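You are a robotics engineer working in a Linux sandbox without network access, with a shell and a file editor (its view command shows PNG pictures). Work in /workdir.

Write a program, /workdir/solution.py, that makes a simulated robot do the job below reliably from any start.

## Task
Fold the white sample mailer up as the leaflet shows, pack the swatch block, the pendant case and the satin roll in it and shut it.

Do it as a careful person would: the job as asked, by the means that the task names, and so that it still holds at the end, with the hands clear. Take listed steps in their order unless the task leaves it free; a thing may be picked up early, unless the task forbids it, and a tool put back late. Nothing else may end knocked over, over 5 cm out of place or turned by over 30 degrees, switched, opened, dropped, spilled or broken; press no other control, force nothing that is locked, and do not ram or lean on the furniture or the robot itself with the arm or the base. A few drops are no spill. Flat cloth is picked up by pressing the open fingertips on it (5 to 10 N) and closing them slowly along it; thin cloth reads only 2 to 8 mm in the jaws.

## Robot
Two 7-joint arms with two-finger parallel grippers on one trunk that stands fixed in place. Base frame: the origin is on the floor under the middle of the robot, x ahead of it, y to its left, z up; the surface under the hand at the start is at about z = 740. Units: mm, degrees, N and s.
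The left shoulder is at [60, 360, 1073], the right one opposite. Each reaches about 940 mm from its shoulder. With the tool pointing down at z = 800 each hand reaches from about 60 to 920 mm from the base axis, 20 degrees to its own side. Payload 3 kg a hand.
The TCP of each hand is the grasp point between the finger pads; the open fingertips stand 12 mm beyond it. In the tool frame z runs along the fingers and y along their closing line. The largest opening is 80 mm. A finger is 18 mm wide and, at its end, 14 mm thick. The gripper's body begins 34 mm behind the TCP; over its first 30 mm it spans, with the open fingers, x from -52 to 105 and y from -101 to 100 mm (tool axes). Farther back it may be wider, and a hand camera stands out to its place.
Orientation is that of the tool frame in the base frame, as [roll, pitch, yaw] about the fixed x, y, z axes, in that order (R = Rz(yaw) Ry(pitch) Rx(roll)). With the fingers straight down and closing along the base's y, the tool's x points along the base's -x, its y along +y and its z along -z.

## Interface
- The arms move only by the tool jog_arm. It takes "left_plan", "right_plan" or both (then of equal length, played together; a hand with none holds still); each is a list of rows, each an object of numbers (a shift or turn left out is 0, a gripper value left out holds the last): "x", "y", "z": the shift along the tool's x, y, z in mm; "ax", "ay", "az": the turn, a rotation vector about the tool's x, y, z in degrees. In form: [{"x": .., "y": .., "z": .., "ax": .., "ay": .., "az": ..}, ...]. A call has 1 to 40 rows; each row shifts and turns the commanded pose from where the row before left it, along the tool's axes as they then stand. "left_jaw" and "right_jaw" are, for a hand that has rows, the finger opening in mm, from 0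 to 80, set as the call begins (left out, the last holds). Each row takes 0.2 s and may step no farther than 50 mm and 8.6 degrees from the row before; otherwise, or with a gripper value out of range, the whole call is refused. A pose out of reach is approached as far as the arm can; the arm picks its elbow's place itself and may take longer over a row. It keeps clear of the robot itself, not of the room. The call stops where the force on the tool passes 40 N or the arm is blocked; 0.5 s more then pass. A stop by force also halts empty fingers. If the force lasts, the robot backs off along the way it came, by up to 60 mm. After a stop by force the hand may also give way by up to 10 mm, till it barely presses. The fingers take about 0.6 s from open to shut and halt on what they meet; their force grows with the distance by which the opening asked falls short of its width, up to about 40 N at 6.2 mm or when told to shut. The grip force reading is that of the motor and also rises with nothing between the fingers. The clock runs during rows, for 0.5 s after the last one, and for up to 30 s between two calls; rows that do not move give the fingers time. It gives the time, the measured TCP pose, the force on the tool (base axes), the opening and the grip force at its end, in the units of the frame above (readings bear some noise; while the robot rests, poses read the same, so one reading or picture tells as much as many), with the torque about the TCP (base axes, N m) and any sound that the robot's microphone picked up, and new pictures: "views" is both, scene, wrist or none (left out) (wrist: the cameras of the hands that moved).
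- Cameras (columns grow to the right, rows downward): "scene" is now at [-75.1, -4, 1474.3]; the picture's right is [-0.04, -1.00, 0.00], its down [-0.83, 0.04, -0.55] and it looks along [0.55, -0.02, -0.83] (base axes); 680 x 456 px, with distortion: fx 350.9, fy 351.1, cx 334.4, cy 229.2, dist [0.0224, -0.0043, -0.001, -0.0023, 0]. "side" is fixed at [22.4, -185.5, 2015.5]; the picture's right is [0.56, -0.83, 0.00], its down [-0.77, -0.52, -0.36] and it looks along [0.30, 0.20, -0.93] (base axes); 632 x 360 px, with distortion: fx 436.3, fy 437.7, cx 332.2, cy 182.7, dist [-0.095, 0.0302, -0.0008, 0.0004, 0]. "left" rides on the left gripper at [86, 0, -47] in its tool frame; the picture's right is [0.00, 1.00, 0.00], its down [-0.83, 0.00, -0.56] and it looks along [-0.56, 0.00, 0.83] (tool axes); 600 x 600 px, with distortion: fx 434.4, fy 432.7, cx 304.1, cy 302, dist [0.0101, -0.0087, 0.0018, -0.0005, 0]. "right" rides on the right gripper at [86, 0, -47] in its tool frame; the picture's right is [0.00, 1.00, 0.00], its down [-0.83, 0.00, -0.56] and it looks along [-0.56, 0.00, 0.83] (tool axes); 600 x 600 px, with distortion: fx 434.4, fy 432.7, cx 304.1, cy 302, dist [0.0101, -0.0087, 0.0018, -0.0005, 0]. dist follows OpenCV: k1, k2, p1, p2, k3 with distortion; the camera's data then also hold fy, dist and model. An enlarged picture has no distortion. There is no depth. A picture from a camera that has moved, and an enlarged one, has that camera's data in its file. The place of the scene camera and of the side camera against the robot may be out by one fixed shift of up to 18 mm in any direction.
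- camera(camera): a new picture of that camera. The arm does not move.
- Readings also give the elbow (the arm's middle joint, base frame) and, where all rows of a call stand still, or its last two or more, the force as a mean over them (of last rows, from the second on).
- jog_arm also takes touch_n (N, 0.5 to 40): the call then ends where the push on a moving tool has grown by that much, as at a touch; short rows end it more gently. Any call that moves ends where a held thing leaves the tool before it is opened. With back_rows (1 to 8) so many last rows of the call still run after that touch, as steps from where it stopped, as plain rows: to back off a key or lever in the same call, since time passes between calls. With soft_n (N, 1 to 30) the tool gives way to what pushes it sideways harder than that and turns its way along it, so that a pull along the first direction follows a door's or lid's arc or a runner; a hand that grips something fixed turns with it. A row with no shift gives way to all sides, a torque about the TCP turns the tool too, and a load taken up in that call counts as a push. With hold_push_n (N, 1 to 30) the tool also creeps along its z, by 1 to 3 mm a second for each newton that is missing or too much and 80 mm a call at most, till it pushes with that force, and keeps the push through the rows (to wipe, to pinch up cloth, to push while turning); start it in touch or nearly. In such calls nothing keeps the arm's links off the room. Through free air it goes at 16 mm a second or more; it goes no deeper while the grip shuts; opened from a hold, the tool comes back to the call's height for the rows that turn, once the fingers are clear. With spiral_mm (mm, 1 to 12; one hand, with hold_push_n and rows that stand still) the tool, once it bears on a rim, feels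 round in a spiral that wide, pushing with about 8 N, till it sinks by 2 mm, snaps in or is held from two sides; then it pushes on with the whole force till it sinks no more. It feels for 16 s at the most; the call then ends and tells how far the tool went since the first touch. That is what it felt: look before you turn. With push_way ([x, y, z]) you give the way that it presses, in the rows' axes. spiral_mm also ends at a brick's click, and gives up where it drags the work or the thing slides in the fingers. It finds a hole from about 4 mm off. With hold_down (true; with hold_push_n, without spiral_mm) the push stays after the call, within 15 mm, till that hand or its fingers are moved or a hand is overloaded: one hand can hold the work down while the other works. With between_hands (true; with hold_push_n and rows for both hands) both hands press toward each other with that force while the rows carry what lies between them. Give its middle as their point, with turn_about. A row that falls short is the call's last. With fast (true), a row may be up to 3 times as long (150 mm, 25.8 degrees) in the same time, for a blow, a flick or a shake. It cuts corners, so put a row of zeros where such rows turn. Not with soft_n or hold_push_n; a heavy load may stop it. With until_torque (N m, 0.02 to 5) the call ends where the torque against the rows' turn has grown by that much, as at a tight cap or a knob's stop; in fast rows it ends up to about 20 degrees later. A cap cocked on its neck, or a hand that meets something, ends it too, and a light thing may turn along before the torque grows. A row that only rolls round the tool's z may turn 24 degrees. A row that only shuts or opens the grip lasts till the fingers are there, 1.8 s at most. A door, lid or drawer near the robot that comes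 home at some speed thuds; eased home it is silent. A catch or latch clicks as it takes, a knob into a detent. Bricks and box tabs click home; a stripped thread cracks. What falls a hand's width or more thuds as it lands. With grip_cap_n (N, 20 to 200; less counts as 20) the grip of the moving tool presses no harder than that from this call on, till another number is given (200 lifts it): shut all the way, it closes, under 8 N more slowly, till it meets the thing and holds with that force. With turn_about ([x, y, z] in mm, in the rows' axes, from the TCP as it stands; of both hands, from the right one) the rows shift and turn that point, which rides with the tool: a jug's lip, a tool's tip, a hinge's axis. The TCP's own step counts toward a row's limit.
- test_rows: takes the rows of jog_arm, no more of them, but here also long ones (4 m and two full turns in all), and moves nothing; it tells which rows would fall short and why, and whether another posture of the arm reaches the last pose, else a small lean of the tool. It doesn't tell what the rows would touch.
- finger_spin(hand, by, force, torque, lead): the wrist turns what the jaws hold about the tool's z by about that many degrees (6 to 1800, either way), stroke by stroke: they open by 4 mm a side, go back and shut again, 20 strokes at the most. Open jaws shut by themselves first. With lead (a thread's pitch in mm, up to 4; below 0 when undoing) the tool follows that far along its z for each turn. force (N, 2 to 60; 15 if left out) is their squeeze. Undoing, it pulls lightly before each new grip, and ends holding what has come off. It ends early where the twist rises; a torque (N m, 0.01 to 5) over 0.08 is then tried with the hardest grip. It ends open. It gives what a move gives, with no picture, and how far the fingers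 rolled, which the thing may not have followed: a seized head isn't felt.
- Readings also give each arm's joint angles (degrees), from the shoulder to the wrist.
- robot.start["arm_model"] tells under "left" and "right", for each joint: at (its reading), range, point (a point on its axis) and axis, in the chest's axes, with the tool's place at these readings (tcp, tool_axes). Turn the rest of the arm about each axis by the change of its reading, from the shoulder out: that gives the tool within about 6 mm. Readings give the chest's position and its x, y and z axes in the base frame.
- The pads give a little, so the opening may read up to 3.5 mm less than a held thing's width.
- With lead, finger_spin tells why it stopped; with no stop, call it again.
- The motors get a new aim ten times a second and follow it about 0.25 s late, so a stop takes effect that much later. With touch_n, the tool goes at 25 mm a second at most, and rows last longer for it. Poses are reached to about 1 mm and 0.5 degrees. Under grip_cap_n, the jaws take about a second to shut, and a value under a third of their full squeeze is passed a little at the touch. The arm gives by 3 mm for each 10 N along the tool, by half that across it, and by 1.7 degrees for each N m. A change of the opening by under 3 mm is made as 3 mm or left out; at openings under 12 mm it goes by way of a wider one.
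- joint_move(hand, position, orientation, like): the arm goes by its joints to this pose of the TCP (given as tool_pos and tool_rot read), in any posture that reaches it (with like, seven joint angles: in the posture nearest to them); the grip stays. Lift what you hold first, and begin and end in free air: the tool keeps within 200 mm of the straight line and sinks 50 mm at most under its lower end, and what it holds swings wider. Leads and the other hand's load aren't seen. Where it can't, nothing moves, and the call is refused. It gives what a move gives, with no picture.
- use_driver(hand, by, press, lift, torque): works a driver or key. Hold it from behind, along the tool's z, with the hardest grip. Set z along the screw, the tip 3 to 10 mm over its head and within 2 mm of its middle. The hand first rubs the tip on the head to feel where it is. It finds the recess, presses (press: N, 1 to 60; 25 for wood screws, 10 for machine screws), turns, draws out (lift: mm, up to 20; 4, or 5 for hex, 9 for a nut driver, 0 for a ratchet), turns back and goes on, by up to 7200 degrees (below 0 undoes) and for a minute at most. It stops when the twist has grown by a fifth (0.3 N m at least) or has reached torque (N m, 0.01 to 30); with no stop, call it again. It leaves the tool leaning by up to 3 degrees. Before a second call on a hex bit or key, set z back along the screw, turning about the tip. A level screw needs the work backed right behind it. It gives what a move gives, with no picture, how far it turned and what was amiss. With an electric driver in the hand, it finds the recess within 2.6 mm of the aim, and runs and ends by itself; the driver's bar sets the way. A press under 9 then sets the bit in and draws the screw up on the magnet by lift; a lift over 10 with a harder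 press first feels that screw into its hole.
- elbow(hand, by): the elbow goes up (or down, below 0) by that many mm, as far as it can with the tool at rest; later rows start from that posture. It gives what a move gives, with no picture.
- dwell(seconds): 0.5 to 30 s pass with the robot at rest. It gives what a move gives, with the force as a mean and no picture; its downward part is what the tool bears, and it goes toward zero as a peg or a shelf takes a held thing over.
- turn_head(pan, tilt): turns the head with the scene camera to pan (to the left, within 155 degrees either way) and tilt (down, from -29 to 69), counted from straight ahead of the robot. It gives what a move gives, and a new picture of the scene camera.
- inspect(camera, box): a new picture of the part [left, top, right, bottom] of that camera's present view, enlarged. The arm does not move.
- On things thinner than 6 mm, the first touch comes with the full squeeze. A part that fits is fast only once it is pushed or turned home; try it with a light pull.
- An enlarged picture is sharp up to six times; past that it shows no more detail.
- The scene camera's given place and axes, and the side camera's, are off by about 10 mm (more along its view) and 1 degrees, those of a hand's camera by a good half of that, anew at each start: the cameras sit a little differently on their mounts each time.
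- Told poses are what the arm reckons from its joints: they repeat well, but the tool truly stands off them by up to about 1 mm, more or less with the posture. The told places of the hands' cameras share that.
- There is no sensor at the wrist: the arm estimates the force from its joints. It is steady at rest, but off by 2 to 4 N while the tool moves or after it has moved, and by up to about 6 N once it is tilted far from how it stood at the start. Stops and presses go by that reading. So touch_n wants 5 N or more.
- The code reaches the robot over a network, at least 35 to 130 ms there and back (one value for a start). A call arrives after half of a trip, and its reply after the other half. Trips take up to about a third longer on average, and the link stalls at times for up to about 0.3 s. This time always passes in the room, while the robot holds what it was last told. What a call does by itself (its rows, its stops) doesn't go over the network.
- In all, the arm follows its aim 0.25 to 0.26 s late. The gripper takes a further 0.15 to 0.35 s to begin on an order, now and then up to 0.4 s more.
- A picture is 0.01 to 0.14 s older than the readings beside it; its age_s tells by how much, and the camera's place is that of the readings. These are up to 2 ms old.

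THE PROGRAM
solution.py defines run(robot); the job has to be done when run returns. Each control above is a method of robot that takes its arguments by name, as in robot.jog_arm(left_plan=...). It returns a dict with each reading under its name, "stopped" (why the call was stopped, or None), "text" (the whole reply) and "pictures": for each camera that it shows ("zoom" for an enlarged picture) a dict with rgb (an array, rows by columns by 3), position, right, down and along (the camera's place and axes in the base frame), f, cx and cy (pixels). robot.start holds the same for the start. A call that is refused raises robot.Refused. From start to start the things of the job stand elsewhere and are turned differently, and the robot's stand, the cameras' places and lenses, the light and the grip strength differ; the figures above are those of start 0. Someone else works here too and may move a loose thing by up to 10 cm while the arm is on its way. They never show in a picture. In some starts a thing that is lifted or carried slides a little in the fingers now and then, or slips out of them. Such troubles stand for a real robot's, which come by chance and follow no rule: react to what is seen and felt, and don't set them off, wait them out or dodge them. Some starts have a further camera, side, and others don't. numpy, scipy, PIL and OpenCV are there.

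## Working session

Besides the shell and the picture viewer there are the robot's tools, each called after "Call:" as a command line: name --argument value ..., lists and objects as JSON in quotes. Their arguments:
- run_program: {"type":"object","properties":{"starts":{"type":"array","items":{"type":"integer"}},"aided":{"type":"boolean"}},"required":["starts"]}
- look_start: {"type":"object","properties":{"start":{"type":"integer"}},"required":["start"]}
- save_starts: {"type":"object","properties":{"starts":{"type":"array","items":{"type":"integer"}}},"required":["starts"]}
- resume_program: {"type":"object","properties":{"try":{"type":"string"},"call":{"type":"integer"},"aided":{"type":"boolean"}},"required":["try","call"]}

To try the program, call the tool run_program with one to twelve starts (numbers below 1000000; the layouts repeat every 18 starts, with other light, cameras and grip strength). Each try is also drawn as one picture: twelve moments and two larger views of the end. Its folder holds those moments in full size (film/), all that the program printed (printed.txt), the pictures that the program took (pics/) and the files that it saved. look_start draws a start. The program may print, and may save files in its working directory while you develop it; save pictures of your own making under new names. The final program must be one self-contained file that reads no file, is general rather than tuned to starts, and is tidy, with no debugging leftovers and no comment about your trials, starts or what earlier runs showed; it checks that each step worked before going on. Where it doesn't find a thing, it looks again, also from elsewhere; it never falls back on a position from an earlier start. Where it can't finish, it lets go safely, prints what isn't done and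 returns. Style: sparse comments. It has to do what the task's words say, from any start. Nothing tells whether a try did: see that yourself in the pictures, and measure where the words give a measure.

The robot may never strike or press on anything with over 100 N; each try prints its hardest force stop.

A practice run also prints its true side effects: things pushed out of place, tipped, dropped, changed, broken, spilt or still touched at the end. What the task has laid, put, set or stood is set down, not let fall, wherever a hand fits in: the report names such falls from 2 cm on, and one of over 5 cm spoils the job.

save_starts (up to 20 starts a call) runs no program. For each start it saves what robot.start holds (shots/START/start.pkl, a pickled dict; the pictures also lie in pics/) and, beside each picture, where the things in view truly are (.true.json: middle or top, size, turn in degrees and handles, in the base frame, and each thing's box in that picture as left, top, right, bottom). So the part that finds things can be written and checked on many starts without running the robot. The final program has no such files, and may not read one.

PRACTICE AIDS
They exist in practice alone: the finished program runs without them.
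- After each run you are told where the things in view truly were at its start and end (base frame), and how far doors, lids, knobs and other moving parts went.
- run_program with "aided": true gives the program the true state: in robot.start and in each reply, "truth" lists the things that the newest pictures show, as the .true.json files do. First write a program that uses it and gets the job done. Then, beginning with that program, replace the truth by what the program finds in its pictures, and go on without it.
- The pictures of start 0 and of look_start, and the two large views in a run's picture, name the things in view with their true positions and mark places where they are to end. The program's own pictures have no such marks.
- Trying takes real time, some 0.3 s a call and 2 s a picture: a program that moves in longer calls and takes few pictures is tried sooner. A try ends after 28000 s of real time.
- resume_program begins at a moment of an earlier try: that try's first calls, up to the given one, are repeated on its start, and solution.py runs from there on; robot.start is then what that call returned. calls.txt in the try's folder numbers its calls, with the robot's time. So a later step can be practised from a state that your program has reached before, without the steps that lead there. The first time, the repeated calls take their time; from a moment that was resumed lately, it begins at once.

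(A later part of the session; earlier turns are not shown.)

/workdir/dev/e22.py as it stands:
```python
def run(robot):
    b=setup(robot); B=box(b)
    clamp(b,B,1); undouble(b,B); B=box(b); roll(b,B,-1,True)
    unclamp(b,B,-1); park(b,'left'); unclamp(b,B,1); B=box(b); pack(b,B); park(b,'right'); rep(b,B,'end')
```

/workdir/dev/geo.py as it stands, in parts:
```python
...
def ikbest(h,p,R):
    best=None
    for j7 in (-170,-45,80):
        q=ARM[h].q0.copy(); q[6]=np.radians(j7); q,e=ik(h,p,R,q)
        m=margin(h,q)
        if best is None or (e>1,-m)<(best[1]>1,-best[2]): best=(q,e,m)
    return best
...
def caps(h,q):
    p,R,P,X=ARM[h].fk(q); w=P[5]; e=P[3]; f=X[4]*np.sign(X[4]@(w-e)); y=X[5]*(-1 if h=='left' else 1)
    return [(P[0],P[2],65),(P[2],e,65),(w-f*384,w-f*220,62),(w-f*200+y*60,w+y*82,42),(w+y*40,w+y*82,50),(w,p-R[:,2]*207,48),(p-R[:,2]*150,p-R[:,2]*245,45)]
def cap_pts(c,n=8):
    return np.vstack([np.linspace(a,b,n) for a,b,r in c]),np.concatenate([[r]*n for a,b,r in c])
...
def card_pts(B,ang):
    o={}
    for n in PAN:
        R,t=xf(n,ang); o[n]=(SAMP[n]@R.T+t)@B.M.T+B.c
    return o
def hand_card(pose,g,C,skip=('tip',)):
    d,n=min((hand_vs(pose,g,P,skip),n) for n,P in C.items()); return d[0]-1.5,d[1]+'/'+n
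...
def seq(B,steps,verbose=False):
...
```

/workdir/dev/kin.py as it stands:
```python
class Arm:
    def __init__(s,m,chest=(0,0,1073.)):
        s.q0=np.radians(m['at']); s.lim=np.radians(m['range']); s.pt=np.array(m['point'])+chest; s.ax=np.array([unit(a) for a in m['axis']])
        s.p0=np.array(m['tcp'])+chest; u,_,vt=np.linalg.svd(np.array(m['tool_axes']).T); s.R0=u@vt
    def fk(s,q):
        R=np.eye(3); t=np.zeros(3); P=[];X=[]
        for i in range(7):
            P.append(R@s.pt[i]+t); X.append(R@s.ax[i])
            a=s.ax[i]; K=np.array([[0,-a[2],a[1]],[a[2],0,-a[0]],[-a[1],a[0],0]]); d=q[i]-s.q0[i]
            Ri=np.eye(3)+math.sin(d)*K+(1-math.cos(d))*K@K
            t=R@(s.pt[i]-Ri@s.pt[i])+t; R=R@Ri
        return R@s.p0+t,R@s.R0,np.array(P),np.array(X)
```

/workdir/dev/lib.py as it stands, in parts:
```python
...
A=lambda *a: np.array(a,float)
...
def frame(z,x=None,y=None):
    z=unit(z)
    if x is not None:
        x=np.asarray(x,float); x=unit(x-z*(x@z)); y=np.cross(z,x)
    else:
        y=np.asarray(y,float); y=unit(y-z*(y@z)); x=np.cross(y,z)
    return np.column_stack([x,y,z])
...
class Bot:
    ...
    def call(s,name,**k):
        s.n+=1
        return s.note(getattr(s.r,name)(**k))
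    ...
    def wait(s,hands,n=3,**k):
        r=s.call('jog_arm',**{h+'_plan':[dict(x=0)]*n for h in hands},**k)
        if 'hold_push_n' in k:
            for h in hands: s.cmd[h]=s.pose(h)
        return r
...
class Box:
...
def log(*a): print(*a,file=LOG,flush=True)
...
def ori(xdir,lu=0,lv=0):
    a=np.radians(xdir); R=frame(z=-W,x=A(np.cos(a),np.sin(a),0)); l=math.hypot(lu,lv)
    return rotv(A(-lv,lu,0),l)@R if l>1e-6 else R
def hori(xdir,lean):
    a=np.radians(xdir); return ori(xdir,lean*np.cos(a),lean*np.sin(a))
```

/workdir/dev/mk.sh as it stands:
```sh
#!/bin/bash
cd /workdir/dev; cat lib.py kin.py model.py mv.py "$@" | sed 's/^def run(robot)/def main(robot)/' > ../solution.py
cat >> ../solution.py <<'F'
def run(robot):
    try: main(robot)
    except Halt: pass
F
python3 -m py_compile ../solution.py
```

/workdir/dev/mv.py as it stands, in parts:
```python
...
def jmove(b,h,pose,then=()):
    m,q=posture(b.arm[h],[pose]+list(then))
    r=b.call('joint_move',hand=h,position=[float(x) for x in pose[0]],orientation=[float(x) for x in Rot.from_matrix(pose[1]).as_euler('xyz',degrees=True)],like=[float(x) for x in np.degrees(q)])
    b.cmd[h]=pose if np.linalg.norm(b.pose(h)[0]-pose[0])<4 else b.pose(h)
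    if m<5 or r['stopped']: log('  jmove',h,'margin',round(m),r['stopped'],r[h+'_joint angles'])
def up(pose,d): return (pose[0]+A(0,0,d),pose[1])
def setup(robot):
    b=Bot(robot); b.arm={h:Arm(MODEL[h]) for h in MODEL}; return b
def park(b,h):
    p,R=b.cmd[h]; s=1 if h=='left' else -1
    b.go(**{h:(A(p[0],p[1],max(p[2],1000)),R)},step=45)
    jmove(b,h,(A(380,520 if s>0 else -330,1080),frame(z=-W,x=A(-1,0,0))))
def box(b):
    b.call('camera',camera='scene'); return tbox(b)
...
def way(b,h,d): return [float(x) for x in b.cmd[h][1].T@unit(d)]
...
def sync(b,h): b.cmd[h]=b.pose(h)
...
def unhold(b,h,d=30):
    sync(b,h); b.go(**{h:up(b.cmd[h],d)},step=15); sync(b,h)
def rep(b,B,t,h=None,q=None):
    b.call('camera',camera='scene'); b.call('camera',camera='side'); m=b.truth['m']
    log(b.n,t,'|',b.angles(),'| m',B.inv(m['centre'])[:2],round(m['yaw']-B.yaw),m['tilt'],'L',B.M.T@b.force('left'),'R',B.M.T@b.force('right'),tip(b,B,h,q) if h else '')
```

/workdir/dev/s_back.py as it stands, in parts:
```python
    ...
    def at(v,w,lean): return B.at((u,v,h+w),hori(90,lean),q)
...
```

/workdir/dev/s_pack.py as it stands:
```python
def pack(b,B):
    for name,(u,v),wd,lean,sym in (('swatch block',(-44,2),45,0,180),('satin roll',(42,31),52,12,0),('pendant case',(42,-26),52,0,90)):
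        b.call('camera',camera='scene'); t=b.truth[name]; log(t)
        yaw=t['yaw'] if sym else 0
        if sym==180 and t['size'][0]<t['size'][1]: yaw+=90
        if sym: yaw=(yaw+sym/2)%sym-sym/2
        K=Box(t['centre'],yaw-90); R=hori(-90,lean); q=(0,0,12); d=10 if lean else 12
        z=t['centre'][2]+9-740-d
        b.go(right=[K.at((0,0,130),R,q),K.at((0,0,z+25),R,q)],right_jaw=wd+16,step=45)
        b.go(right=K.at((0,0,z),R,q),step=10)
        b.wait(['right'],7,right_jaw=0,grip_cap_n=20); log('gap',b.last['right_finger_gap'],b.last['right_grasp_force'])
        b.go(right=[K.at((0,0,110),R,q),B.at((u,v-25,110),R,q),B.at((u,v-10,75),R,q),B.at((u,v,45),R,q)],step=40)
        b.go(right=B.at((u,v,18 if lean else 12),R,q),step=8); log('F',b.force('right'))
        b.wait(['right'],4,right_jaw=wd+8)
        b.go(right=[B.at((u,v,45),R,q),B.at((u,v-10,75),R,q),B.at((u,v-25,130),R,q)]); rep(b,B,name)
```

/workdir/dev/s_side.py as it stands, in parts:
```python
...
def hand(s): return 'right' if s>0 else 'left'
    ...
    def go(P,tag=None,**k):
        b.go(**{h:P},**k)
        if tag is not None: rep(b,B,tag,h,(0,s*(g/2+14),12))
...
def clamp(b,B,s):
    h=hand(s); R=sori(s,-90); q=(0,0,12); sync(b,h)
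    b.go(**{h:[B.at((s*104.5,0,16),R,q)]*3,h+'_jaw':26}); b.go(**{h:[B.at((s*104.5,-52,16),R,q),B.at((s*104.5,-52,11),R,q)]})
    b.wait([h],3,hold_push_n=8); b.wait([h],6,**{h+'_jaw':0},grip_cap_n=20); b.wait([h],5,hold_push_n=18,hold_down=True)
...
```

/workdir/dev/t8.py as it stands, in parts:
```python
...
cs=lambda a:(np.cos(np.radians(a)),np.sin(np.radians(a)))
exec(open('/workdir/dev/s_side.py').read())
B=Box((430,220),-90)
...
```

```bash
cd /workdir/dev; python3 - <<'F'
s=open('s_side.py').read()
s=s.replace("""q=(0,0,12); sync(b,h)
    b.go(**{h:[B.at((s*104.5,0,16),R,q)]*3,h+'_jaw':26});""","""q=(0,0,12); b.wait([h],2,**{h+'_jaw':26}); unhold(b,h,14)
    b.go(**{h:B.at((s*104.5,0,16),R,q)});""")
open('s_side.py','w').write(s)
F
./mk.sh s_front.py s_back.py s_side.py s_pack.py e22.py
```

```text
(no output)
```

Call:
resume_program --try "052_start3" --call 236 --aided true

```text
start 3: the program ran to its end; ended at 383 s after 96 calls; force stops 0; side effects: none; picture: runs/055_start3/film.png
truly, at the start (base frame, mm): white sample mailer middle [355.0, 95.0, 741.0], turned -101.0 degrees; swatch block middle [497.0, -161.0, 758.0], turned 12.0 degrees; white sample mailer inside top [359.0, 94.0, 743.0], turned -101.0 degrees; pendant case middle [510.0, -245.0, 758.0], turned 5.0 degrees; satin roll middle [522.0, -329.0, 758.0], turned 9.0 degrees; white sample mailer back wall middle [452.0, 76.0, 741.0], turned to -0.0 degrees (shut 90.0, open 0.0); mailing box lid middle [797.0, -336.0, 900.0], turned to 25.8 degrees (shut 0.0, open 125.0); white sample mailer lid middle [546.0, 58.0, 741.0], turned to 0.0 degrees (shut 90.0, open 0.0); white sample mailer left lid wing middle [572.0, 172.0, 741.0], turned to 0.0 degrees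 (shut 90.0, open 0.0); white sample mailer left back ear middle [477.0, 211.0, 741.0], turned to 0.0 degrees (shut 90.0, open 0.0); white sample mailer right lid wing middle [527.0, -57.0, 741.0], turned to 0.0 degrees (shut 90.0, open 0.0); white sample mailer right back ear middle [424.0, -58.0, 741.0], turned to 0.0 degrees (shut 90.0, open 0.0); white sample mailer tuck flap middle [637.0, 40.0, 741.0], turned to 0.0 degrees (shut 90.0, open 0.0); white sample mailer left outer wall middle [381.0, 228.0, 741.0], turned to 0.0 degrees (shut 90.0, open 0.0); white sample mailer right outer wall middle [329.0, -37.0, 741.0], turned to 0.0 degrees (shut 90.0, open 0.0); white sample mailer left wall top middle [387.0, 257.0, 741.0], turned to 0.0 degrees (shut 90.0, open 0.0)
truly, at the end (base frame, mm): white sample mailer middle [432.0, 224.0, 741.0], turned -91.0 degrees; swatch block middle [433.0, 268.0, 752.0], turned -1.0 degrees; white sample mailer inside top [436.0, 224.0, 743.0], turned -91.0 degrees; pendant case middle [404.0, 183.0, 752.0], turned -1.0 degrees; satin roll middle [462.0, 182.0, 752.0], turned 8.0 degrees; white sample mailer left lid wing middle [511.0, 339.0, 867.0], turned to 0.1 degrees (shut 90.0, open 0.0); white sample mailer left wall top middle [433.0, 329.0, 795.0], turned to 85.1 degrees (shut 90.0, open 0.0); white sample mailer tuck flap middle [518.0, 223.0, 957.0], turned to -2.1 degrees (shut 90.0, open 0.0); white sample mailer left front ear middle [393.0, 329.0, 766.0], turned to 89.6 degrees (shut 90.0, open 0.0); white sample mailer left outer wall middle [433.0, 332.0, 768.0], turned to 89.5 degrees (shut 90.0, open 0.0); sample board middle [510.0, -245.0, 744.0], turned 9.0 degrees; white sample mailer left inner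 wall middle [433.0, 325.0, 769.0], turned to 94.1 degrees (shut 90.0, open 0.0); white sample mailer left back ear middle [472.0, 328.0, 767.0], turned to 89.6 degrees (shut 90.0, open 0.0); white sample mailer lid middle [509.0, 223.0, 864.0], turned to -3.8 degrees (shut 90.0, open 0.0); white sample mailer front wall middle [360.0, 224.0, 768.0], turned to 90.7 degrees (shut 90.0, open 0.0); white sample mailer back wall middle [503.0, 223.0, 768.0], turned to 89.2 degrees (shut 90.0, open 0.0)
truly, parts that move: white sample mailer back wall turns from 90 (shut) to 0 (open) degrees: -0 at the start, -0 to 89.2 on the way, 89.2 at the end; mailing box lid turns from 0 (shut) to 125 (open) degrees: 25.8 at the start, 25.8 to 25.8 on the way, 25.8 at the end; white sample mailer lid turns from 90 (shut) to 0 (open) degrees: 0 at the start, -3.9 to 0 on the way, -3.8 at the end; white sample mailer left lid wing turns from 90 (shut) to 0 (open) degrees: 0 at the start, 0 to 0.1 on the way, 0.1 at the end; white sample mailer left back ear turns from 90 (shut) to 0 (open) degrees: 0 at the start, 0 to 107.7 on the way, 89.6 at the end; white sample mailer right lid wing turns from 90 (shut) to 0 (open) degrees: 0 at the start, 0 to 0.2 on the way, 0.2 at the end; white sample mailer right back ear turns from 90 (shut) to 0 (open) degrees: 0 at the start, 0 to 90.1 on the way, 89.6 at the end; white sample mailer tuck flap turns from 90 (shut) to 0 (open) degrees: 0 at the start, -2.1 to 0 on the way, -2.1 at the end
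```

```bash
cd /workdir; d=$(ls -d runs/* | tail -1); echo $d; cat $d/log.txt | grep -v '^\[\]' | sed 's/Rbe=90 Rfe=90 Ri=89 Ro=90//'; tail -1 $d/calls.txt
```

```text
runs/055_start3
12 undouble | F=91 Lfe=87 Rbe=90 Rfe=90 Ri=90 Ro=90 Rt=91 | m [-1.  1.] -1 0 L [ 1.4 -2.8 -0.4] R [ 5.2 -2.7 17.8] 
table 0.19593837547915882
21 pre | F=91 Lbe=88 Lfe=87 Rbe=90 Rfe=90 Ri=90 Ro=90 Rt=91 | m [-1. -0.] 0 0 L [-7.  -1.7 -0.5] R [ 4.5 -1.9 17.8] [-218.8    8.5    0.7]
24 lift | F=91 Lbe=88 Lfe=87 Li=16 Lo=4 Lt=20 Rbe=90 Rfe=90 Ri=90 Ro=90 Rt=91 | m [-0.  1.] 0 0 L [-8.5 -0.8  0.2] R [ 4.7 -2.1 18.1] [-205.4    8.6   38.7]
27 low | B=87 F=91 Lbe=88 Li=2 Lt=6 Rbe=90 Rfe=90 Ri=90 Ro=90 Rt=91 | m [-0.  1.] 0 0 L [-0.6 -0.8  2.1] R [ 5.1 -3.1 18.3] [-225.5    8.1    0.4]
30 38 | F=91 Lbe=88 Lfe=87 Li=14 Lo=25 Lt=20 Rbe=90 Rfe=90 Ri=90 Ro=90 Rt=91 | m [-0.  1.] 0 0 L [-2.9 -0.8 -0.4] R [ 4.7 -1.7 17.4] [-188.4    8.4   62. ]
33 76 | F=91 Lbe=88 Li=10 Lo=65 Lt=16 Rbe=90 Rfe=90 Ri=90 Ro=90 Rt=91 | m [-1.  1.] 0 0 L [-2.  -1.2 -0.3] R [ 3.9 -0.9 16.7] [-132.7    7.9   98. ]
36 100 | Lbe=90 Lfe=90 Li=9 Lo=90 Lt=15 Rbe=90 Rfe=90 Ri=90 Ro=90 Rt=91 | m [-1.  1.] 0 0 L [-1.5 -1.1  1.8] R [ 3.8 -1.1 16.7] [-90.5   7.7 100. ]
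39 150 | Lbe=90 Lfe=90 Li=14 Lo=90 Lt=49 Rbe=90 Rfe=90 Ri=90 Ro=90 Rt=91 | m [-1.  1.] 0 0 L [-2.6 -0.7  5.5] R [ 4.6 -1.6 18.2] [-65.5   7.8  79.2]
42 182 | Lbe=90 Lfe=90 Li=12 Lo=90 Lt=87 Rbe=90 Rfe=90 Ri=90 Ro=90 Rt=91 | m [-1.  1.] 0 0 L [-1.4 -0.9  5.3] R [ 4.  -2.2 17.3] [-57.9   8.3  53.4]
49 near | F=91 Lbe=90 Lfe=90 Li=62 Lo=89 Lt=98 Rbe=90 Rfe=90 Ri=90 Ro=90 Rt=91 | m [-1.  1.] 0 0 L [ 1.3 -0.6  5.7] R [ 2.3 -0.7 16.2] 
52 pinch | F=91 Lbe=90 Lfe=90 Li=104 Lo=90 Lt=70 Rbe=90 Rfe=90 Ri=90 Ro=90 Rt=91 | m [-3.   0.9] 0 0 L [-1.4 -1.1 11.2] R [-1.5 -0.  17.7] [-79.9   7.8  16.7]
gap 13.6 20.0
55 press | F=91 Lbe=90 Lfe=90 Li=95 Lo=90 Lt=85 Rbe=90 Rfe=90 Ri=90 Ro=90 Rt=91 | m [-2.  1.] 0 0 L [0.9 0.7 0.3] R [-2.   1.  16.2] [-102.3    8.8   11.1]
click, click stopped in row 7 (left hand): the held thing left the tool; the commanded pose is now the measured one
{'name': 'swatch block', 'centre': [497.0, -161.0, 758.0], 'size': [85.0, 45.0, 18.0], 'yaw': 12.0, 'tilt': 0, 'foot_top_z': [749.0, 767.0], 'time': 329.0}
gap 44.4 18.3
F [-0.9 -1.3  0.4]
72 swatch block | B=89 F=91 Lbe=90 Lfe=90 Li=94 Lo=90 Lt=85 lid=-4 Rt=91 tuck=-2 | m [0. 0.] 0 0 L [-0.6 -1.   1.5] R [ 0.9  0.3 -0.6] 
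{'name': 'satin roll', 'centre': [522.0, -329.0, 758.0], 'size': [52.0, 52.0, 18.0], 'yaw': 9.0, 'tilt': 0, 'foot_top_z': [749.0, 767.0], 'time': 344.5}
gap 50.8 18.3
F [ 0.1 -1.5 -0.3]
82 satin roll | B=89 F=91 Lt=85 lid=-4 Rbe=90 Rfe=90 Ri=88 Ro=90 Rt=91 tuck=-2 | m [0. 0.] 0 0 L [-0.9 -0.1  1.1] R [ 0.3 -0.7 -2.8] 
{'name': 'pendant case', 'centre': [510.0, -245.0, 758.0], 'size': [52.0, 52.0, 18.0], 'yaw': 5.0, 'tilt': 0, 'foot_top_z': [749.0, 767.0], 'time': 361.5}
gap 50.4 18.4
F [-0.2 -1.1 -1.5]
92 pendant case | B=89 F=91 Lt=85 lid=-4 Rbe=90 Rfe=90 Ri=88 Ro=90 Rt=91 tuck=-2 | m [0. 0.] 0 0 L [-1.9 -2.  -0.2] R [ 0.2  0.9 -1.3] 
96 end | B=89 F=91 Lbe=90 Lfe=90 Li=94 Lo=90 Lt=85 lid=-4 tuck=-2 | m [0. 0.] 0 0 L [-2.3 -1.5  0.4] R [-0.6  1.6 -1.5] 
332 382.7 s camera
```

```bash
cd /workdir/dev; cat > s_lid.py <<'F'
def lid_frame(wall,lid):
    c,n=cs(wall+lid); return A(0,71.5+52.8*cs(wall)[0],1.5+52.8*cs(wall)[1]),A(0,c,n),A(0,-n,c)
def wing_pose(s,L,u,n,a,q,pitch=28,l=100):
    o,e,N=L; d=s*U*cs(a)[0]+N*cs(a)[1]
    return (o+s*U*u+N*n+e*l,frame(z=-d*cs(pitch)[0]-e*cs(pitch)[1],x=e),q)
def twist_path(s,L,a,d): return wing_pose(s,L,97.3+d*cs(a)[0],d*cs(a)[1],a,(0,0,12))
def push_path(s,L,u,n,g): return wing_pose(s,L,u,n-g/2,0,(9,0,12),l=106)
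def wings(b,B,L):
    def go(f,X,tag=None,jaw=None,**k):
        if jaw is not None: k.update(left_jaw=jaw,right_jaw=jaw)
        b.go(**{hand(s):[B.at(*f(s,L,*x)) for x in X] for s in (1,-1)},**k)
        if tag is not None: rep(b,B,tag); log('gap',b.last['left_finger_gap'],b.last['right_finger_gap'])
    for s in (1,-1): jmove(b,hand(s),up(B.at(*twist_path(s,L,0,100)),40),[B.at(*twist_path(s,L,*x)) for x in ((0,22),(55,22))]+[B.at(*push_path(s,L,72,4,6))])
    go(twist_path,[(0,90),(0,22)],jaw=50)
    go(twist_path,[(0,22)]*7,'pinch',jaw=0,grip_cap_n=20)
    go(twist_path,[(a,22) for a in range(5,56,5)],'twist')
    go(twist_path,[(a,22) for a in range(50,29,-5)]+[(30,22)]*2)
    go(twist_path,[(30,22)]*3,jaw=36)
    go(twist_path,[(30,62)],'rel')
    go(push_path,[(152,15,36),(137,15,36)],'edge')
    go(push_path,[(132,18,36),(127,24,36),(120,29.5,36),(110,33,36),(99,33.5,36),(90,32.5,36)],100,step=6)
    go(push_path,[(90,28,30)]*2+[(82,27.5,30)],120,jaw=30,step=4)
    go(push_path,[(82,20,22)]*2+[(70,19.5,22)],140,jaw=22,step=4)
    go(push_path,[(70,10,12)]*2+[(70,3,5)]*6,180,jaw=0,step=4)
    go(push_path,[(70,10,12)]*4,jaw=12)
    go(push_path,[(70,20,22)]*2+[(82,20,22)],jaw=22,step=4)
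    go(push_path,[(82,28,30)]*2+[(90,28,30),(100,28,30),(112,28,30)],'rel',jaw=30,step=3)
    go(push_path,[(190,28,30)],'off')
F
cat > t9.py <<'F'
exec(open('/workdir/dev/geo.py').read())
cs=lambda a:(np.cos(np.radians(a)),np.sin(np.radians(a)))
exec(open('/workdir/dev/s_lid.py').read())
L=lid_frame(89,-4)
a0=dict(F=90,B=89,lid=-4,**{c+k:90 for c in 'LR' for k in ('be','fe','o','t','i')})
H={'left':-1,'right':1}
S=[(dict(a0,Lw=a,Rw=a),{h:(*twist_path(s,L,a,d),g) for h,s in H.items()}) for a,d,g in ((0,100,50),(0,22,50),(30,22,3),(55,22,3))]
S+=[(dict(a0,Lw=a,Rw=a),{h:(*push_path(s,L,u,n,g),g) for h,s in H.items()}) for a,u,n,g in ((30,137,15,36),(175,70,3,5),(90,190,28,30))]
for c in ((430,220),(470,200),(470,300),(520,280),(520,200)):
    print(c,seq(Box(c,-90),S))
for ang,Hh in S[3:6]:
    B=Box((430,220),-90); x=Hh['left']; print(hand_card(B.at(*x[:3]),x[3],card_pts(B,ang),skip=('tip','fing')))
    q,e,m=ikbest('left',*B.at(*x[:3])); a,r=cap_pts(caps('left',q)); k=a[:,1]+r>660; print(np.degrees(q).round(),m,(a[k,2]-r[k]).min() if k.any() else None)
F
python3 t9.py
cat > e23.py <<'F'
def run(robot):
    b=setup(robot); B=box(b); wings(b,B,lid_frame(ang(b,'back wall'),ang(b,'lid')))
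F
./mk.sh s_front.py s_side.py s_lid.py e23.py
```

```text
(430, 220) lim 7 aa 182 hh 90 card 2 tab 130 arm 80 liml 15 limr 7
(470, 200) lim 8 aa 185 hh 90 card 2 tab 130 arm 80 liml 22 limr 8
(470, 300) lim 13 aa 180 hh 90 card 2 tab 130 arm 80 liml 24 limr 13
(520, 280) lim 14 aa 184 hh 90 card 2 tab 130 arm 80 liml 32 limr 14
(520, 200) lim 9 aa 186 hh 90 card 2 tab 130 arm 80 liml 31 limr 9
(np.float64(17.70660015147338), 'body/Lw')
[  73.  -75. -113.  151. -136.   10. -140.] 23.139650212341515 977.8835715634104
(np.float64(41.26183996224773), 'body/Lw')
[-17.  18.  -5. 130.  57.  79.  34.] 43.84327270360985 None
(np.float64(3.590963632968349), 'cam/tuck')
[ -9.  16.  -4. 135.  64.  74.  35.] 39.032997540631484 None
```

Call:
resume_program --try "055_start3" --call 332 --aided true

```text
start 3: the program ran to its end; ended at 423 s after 38 calls; force stops 0; side effects: none; picture: runs/056_start3/film.png
truly, at the start (base frame, mm): white sample mailer middle [355.0, 95.0, 741.0], turned -101.0 degrees; swatch block middle [497.0, -161.0, 758.0], turned 12.0 degrees; white sample mailer inside top [359.0, 94.0, 743.0], turned -101.0 degrees; pendant case middle [510.0, -245.0, 758.0], turned 5.0 degrees; satin roll middle [522.0, -329.0, 758.0], turned 9.0 degrees; white sample mailer back wall middle [452.0, 76.0, 741.0], turned to -0.0 degrees (shut 90.0, open 0.0); mailing box lid middle [797.0, -336.0, 900.0], turned to 25.8 degrees (shut 0.0, open 125.0); white sample mailer lid middle [546.0, 58.0, 741.0], turned to 0.0 degrees (shut 90.0, open 0.0); white sample mailer left lid wing middle [572.0, 172.0, 741.0], turned to 0.0 degrees (shut 90.0, open 0.0); white sample mailer left back ear middle [477.0, 211.0, 741.0], turned to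 0.0 degrees (shut 90.0, open 0.0); white sample mailer right lid wing middle [527.0, -57.0, 741.0], turned to 0.0 degrees (shut 90.0, open 0.0); white sample mailer right back ear middle [424.0, -58.0, 741.0], turned to 0.0 degrees (shut 90.0, open 0.0); white sample mailer tuck flap middle [637.0, 40.0, 741.0], turned to 0.0 degrees (shut 90.0, open 0.0); white sample mailer left outer wall middle [381.0, 228.0, 741.0], turned to 0.0 degrees (shut 90.0, open 0.0); white sample mailer right outer wall middle [329.0, -37.0, 741.0], turned to 0.0 degrees (shut 90.0, open 0.0); white sample mailer left wall top middle [387.0, 257.0, 741.0], turned to 0.0 degrees (shut 90.0, open 0.0)
truly, at the end (base frame, mm): white sample mailer middle [434.0, 227.0, 741.0], turned -91.0 degrees; swatch block middle [435.0, 271.0, 752.0], turned -1.0 degrees; white sample mailer inside top [438.0, 227.0, 743.0], turned -91.0 degrees; pendant case middle [405.0, 187.0, 752.0], turned -2.0 degrees; satin roll middle [464.0, 185.0, 752.0], turned 7.0 degrees; white sample mailer left lid wing middle [493.0, 321.0, 869.0], turned to 94.7 degrees (shut 90.0, open 0.0); white sample mailer right lid wing middle [490.0, 130.0, 869.0], turned to 95.0 degrees (shut 90.0, open 0.0); white sample mailer left wall top middle [436.0, 332.0, 795.0], turned to 85.1 degrees (shut 90.0, open 0.0); white sample mailer right wall top middle [432.0, 121.0, 794.0], turned to 90.9 degrees (shut 90.0, open 0.0); white sample mailer left back ear middle [476.0, 331.0, 767.0], turned to 89.6 degrees (shut 90.0, open 0.0); white sample mailer right back ear middle [472.0, 121.0, 767.0], turned to 89.6 degrees (shut 90.0, open 0.0); white sample mailer left outer wall middle [436.0, 335.0, 768.0], turned to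 89.5 degrees (shut 90.0, open 0.0); white sample mailer right outer wall middle [432.0, 118.0, 768.0], turned to 89.5 degrees (shut 90.0, open 0.0); white sample mailer left inner wall middle [436.0, 328.0, 769.0], turned to 94.1 degrees (shut 90.0, open 0.0); white sample mailer right inner wall middle [432.0, 125.0, 768.0], turned to 88.3 degrees (shut 90.0, open 0.0); white sample mailer left front ear middle [397.0, 332.0, 766.0], turned to 89.6 degrees (shut 90.0, open 0.0)
truly, parts that move: white sample mailer back wall turns from 90 (shut) to 0 (open) degrees: -0 at the start, -0 to 89.2 on the way, 89.2 at the end; mailing box lid turns from 0 (shut) to 125 (open) degrees: 25.8 at the start, 25.8 to 25.8 on the way, 25.8 at the end; white sample mailer lid turns from 90 (shut) to 0 (open) degrees: 0 at the start, -4.6 to 0 on the way, -3.6 at the end; white sample mailer left lid wing turns from 90 (shut) to 0 (open) degrees: 0 at the start, 0 to 172 on the way, 94.7 at the end; white sample mailer left back ear turns from 90 (shut) to 0 (open) degrees: 0 at the start, 0 to 107.7 on the way, 89.6 at the end; white sample mailer right lid wing turns from 90 (shut) to 0 (open) degrees: 0 at the start, -0.4 to 172 on the way, 95 at the end; white sample mailer right back ear turns from 90 (shut) to 0 (open) degrees: 0 at the start, 0 to 90.1 on the way, 89.6 at the end; white sample mailer tuck flap turns from 90 (shut) to 0 (open) degrees: 0 at the start, -2.1 to 0 on the way, -2.1 at the end
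```

```bash
cd /workdir; cat > dev/lg <<'F'
#!/bin/bash
cd /workdir; d=$(ls -d runs/* | tail -1); echo $d $(tail -1 $d/calls.txt); grep -v '^\[\]' $d/log.txt | sed -E 's/[LR](be|fe|i|o|t)=(8[4-9]|9[0-4]) //g'
F
chmod +x dev/lg; dev/lg
```

```text
runs/056_start3 370 422.8 s camera
7 pinch | lid=-4 tuck=-2 | m [0. 0.] 0 0 L [-2.4  0.3  2.2] R [ 0.  -0.4 -0.6] 
gap 2.8 2.8
10 twist | Lw=55 lid=-4 Rw=54 tuck=-2 | m [-1.  1.] 0 0 L [ 0.  -0.2  3. ] R [ 0.9 -0.8  1.8] 
gap 2.8 2.8
15 rel | Lw=25 lid=-4 Rw=25 | m [-2.  1.] -1 0 L [ 0.9 -0.4  1.9] R [ 0.3 -0.7 -0.4] 
gap 35.9 35.6
18 edge | Lw=26 lid=-4 Rw=25 | m [-1.  2.] -1 0 L [-1.2  0.3  2.9] R [-0.2 -1.3 -1.2] 
gap 35.9 35.6
21 100 | Lw=103 lid=-4 Rw=101 tuck=-2 | m [-1.1  5. ] 0 0 L [-2.5  0.7  3.2] R [ 2.7 -1.4 -0.4] 
gap 35.9 35.9
24 120 | Lw=118 lid=-4 Rw=117 tuck=-2 | m [-1.1  4. ] 0 0 L [-4.2 -0.8  3.3] R [ 3.5 -1.2  0.1] 
gap 31.3 31.3
27 140 | Lw=146 lid=-4 Rw=143 tuck=-2 | m [-2.  2.] 0 0 L [-3.6  0.6  2.2] R [ 2.9 -2.4 -0.2] 
gap 21.9 21.9
30 180 | Lw=172 lid=-5 Rw=172 tuck=-2 | m [-2.  2.] 0 0 L [-1.4 -0.1  1.7] R [-0.3 -1.  -1.2] 
gap 6.0 5.3
35 rel | Lw=95 lid=-4 Rw=95 tuck=-2 | m [-3.   1.9] 0 0 L [0.3 1.4 1.2] R [-1.  -1.5 -0.1] 
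gap 29.9 29.7
38 off | Lw=95 Rw=95 | m [-3.   1.9] 0 0 L [ 0.7 -0.6  2.9] R [-2.4 -0.1 -0.8] 
gap 29.9 29.7
```

```bash
cd /workdir/dev; cat >> s_lid.py <<'F'
LID,TUCK,UT=139.2,46.5,35
def lid_axes(lam): c,n=cs(lam); return A(0,-n,c),A(0,-c,-n)
def tuck_grip(o,lam,tau,d):
    t=lid_axes(lam+tau)[0]; return (o+UT*U+LID*lid_axes(lam)[0]+d*t,frame(z=-t,x=-U),(0,0,12))
def tuck_push(o,lam,tau,d,g=46,off=0):
    t,m=lid_axes(lam+tau); p=o+UT*U+LID*lid_axes(lam)[0]
    if d>=TUCK: return (p+TUCK*t-1.5*m*cs(tau)[1]+W*off,ori(180,0,15),(0,-g/2-7,12))
    psi=np.degrees(np.arcsin((d*cs(tau)[1]+1.5-1.5*cs(tau)[0])/g))
    return (p+d*t-1.5*m,ori(180,0,90-lam-psi),(0,-g/2,12))
def lid_press(o,lam,psi,g=46,l=100,off=0):
    e,N=lid_axes(lam); return (o+UT*U+l*e-(1.5+off)*N,ori(180,0,90-lam-psi),(0,g/2,12))
PUSH=[(0,27,47),(2,38,47),(5,50,47),(8,61,47),(12,72,47),(17,82,38),(22,90,36),(28,94,33),(35,98,31),(42,101,28),(50,103,26),(57,105,24),(65,106,23),(71,106,22),(76,106,22)]
def shut(b,B,o):
    R=hori(0,42); p=(110.5,0,55)
    jmove(b,'right',B.at((170,0,150),R,(0,0,12)),[B.at(p,R,(0,0,12))]); b.wait(['right'],4,right_jaw=0)
    b.go(right=B.at((110.5,0,65),R,(0,0,12))); b.go(right=B.at((110.5,0,48),R,(0,0,12)),touch_n=6,step=2)
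    b.wait(['right'],5,hold_push_n=20,hold_down=True,push_way=way(b,'right',B.M@A(-.05,0,-1))); rep(b,B,'hold','right',(0,0,12))
    def go(f,X,tag=None,jaw=None,**k):
        if jaw is not None: k.update(left_jaw=jaw)
        b.go(left=[B.at(*f(o,*x)) for x in X],**k)
        if tag is not None: rep(b,B,tag)
    jmove(b,'left',B.at(*tuck_grip(o,-4,0,110)),[B.at(*tuck_grip(o,-4,55,18))]+[B.at(*tuck_push(o,*x)) for x in PUSH[::4]])
    go(tuck_grip,[(-4,0,80),(-4,0,18)],jaw=46)
    go(tuck_grip,[(-4,0,18)]*7,jaw=0,grip_cap_n=20)
    go(tuck_grip,[(-4,a,18) for a in range(5,56,5)],'twist')
    go(tuck_grip,[(-4+(55-a)/7,a,18) for a in range(51,26,-4)]+[(0,27,18)]*2)
    go(tuck_grip,[(0,27,18)]*3,jaw=46); go(tuck_grip,[(0,27,62)],'rel')
    go(tuck_push,[(0,27,47,46,20),(0,27,47,46,3)],'edge')
    for i in range(0,15,3): go(tuck_push,PUSH[i:i+3],PUSH[i+2],step=8)
    go(lid_press,[(77,20),(78,10),(80,2)],'roll',step=5)
    go(lid_press,[(86,2),(92,2)],'press',step=4)
    go(lid_press,[(90,2),(90,2,46,100,30),(90,2,46,100,100)],'off')
    unhold(b,'right',14); b.go(right=B.at((170,0,130),R,(0,0,12))); rep(b,B,'free'); b.call('dwell',seconds=20); park(b,'left'); rep(b,B,'later')
F
cat > t9.py <<'F'
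exec(open('/workdir/dev/geo.py').read())
cs=lambda a:(np.cos(np.radians(a)),np.sin(np.radians(a)))
exec(open('/workdir/dev/s_lid.py').read())
o=lid_frame(89,-4)[0]
a0=dict(F=90,B=89,Lw=95,Rw=95,**{c+k:90 for c in 'LR' for k in ('be','fe','o','t','i')})
H=((110.5,0,55),hori(0,42),(0,0,12),0)
S=[(dict(a0,lid=l,tuck=t),{'right':H,'left':(*tuck_grip(o,l,t,d),3)}) for l,t,d in ((-4,0,110),(-4,0,18),(-4,30,18),(-4,55,18))]
S+=[(dict(a0,lid=l,tuck=t),{'right':H,'left':(*tuck_push(o,l,t,d),46)}) for l,t,d in PUSH[::2]]
S+=[(dict(a0,lid=l,tuck=90),{'right':H,'left':(*lid_press(o,l,2),46)}) for l in (80,92)]
for c in ((430,220),(470,200),(470,300),(520,280),(520,200)):
    print(c,seq(Box(c,-90),S),'|',seq(Box(c,-90),S[4:]))
print([tuck_push(o,*x)[0][1:]+0 for x in PUSH[3:7]], B.at if 0 else '')
print(Box((0,0),0,0).at(*tuck_push(o,76,106,22))[0],Box((0,0),0,0).at(*lid_press(o,76,29.5))[0])
F
python3 t9.py
cat > e23.py <<'F'
def run(robot):
    b=setup(robot); B=box(b); shut(b,B,lid_frame(89.2,0)[0])
F
./mk.sh s_front.py s_side.py s_lid.py e23.py
```

```text
(430, 220) lim 10 aa 32 hh 22 card -1 tab 25 arm 61 liml 10 limr 52 | lim 10 aa 32 hh 22 card 7 tab 25 arm 61 liml 10 limr 52
(470, 200) lim 18 aa 31 hh 22 card -1 tab 25 arm 62 liml 18 limr 54 | lim 18 aa 31 hh 22 card 7 tab 25 arm 62 liml 18 limr 54
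(470, 300) lim 7 aa 12 hh 22 card -1 tab 25 arm 72 liml 7 limr 53 | lim 7 aa 12 hh 22 card 7 tab 25 arm 72 liml 7 limr 53
(520, 280) lim 17 aa 16 hh 22 card -1 tab 25 arm 75 liml 17 limr 56 | lim 17 aa 16 hh 22 card 7 tab 25 arm 75 liml 17 limr 56
(520, 200) lim 25 aa 26 hh 22 card -1 tab 25 arm 66 liml 25 limr 60 | lim 25 aa 26 hh 22 card 7 tab 25 arm 66 liml 25 limr 60
[array([ 10.1, 210. ]), array([ -2.6, 196.7]), array([ -6. , 182.9]), array([-13.7, 171.3])] 
[ 35.  -44.6  83.8] [ 35.  -49.6  85.4]
```

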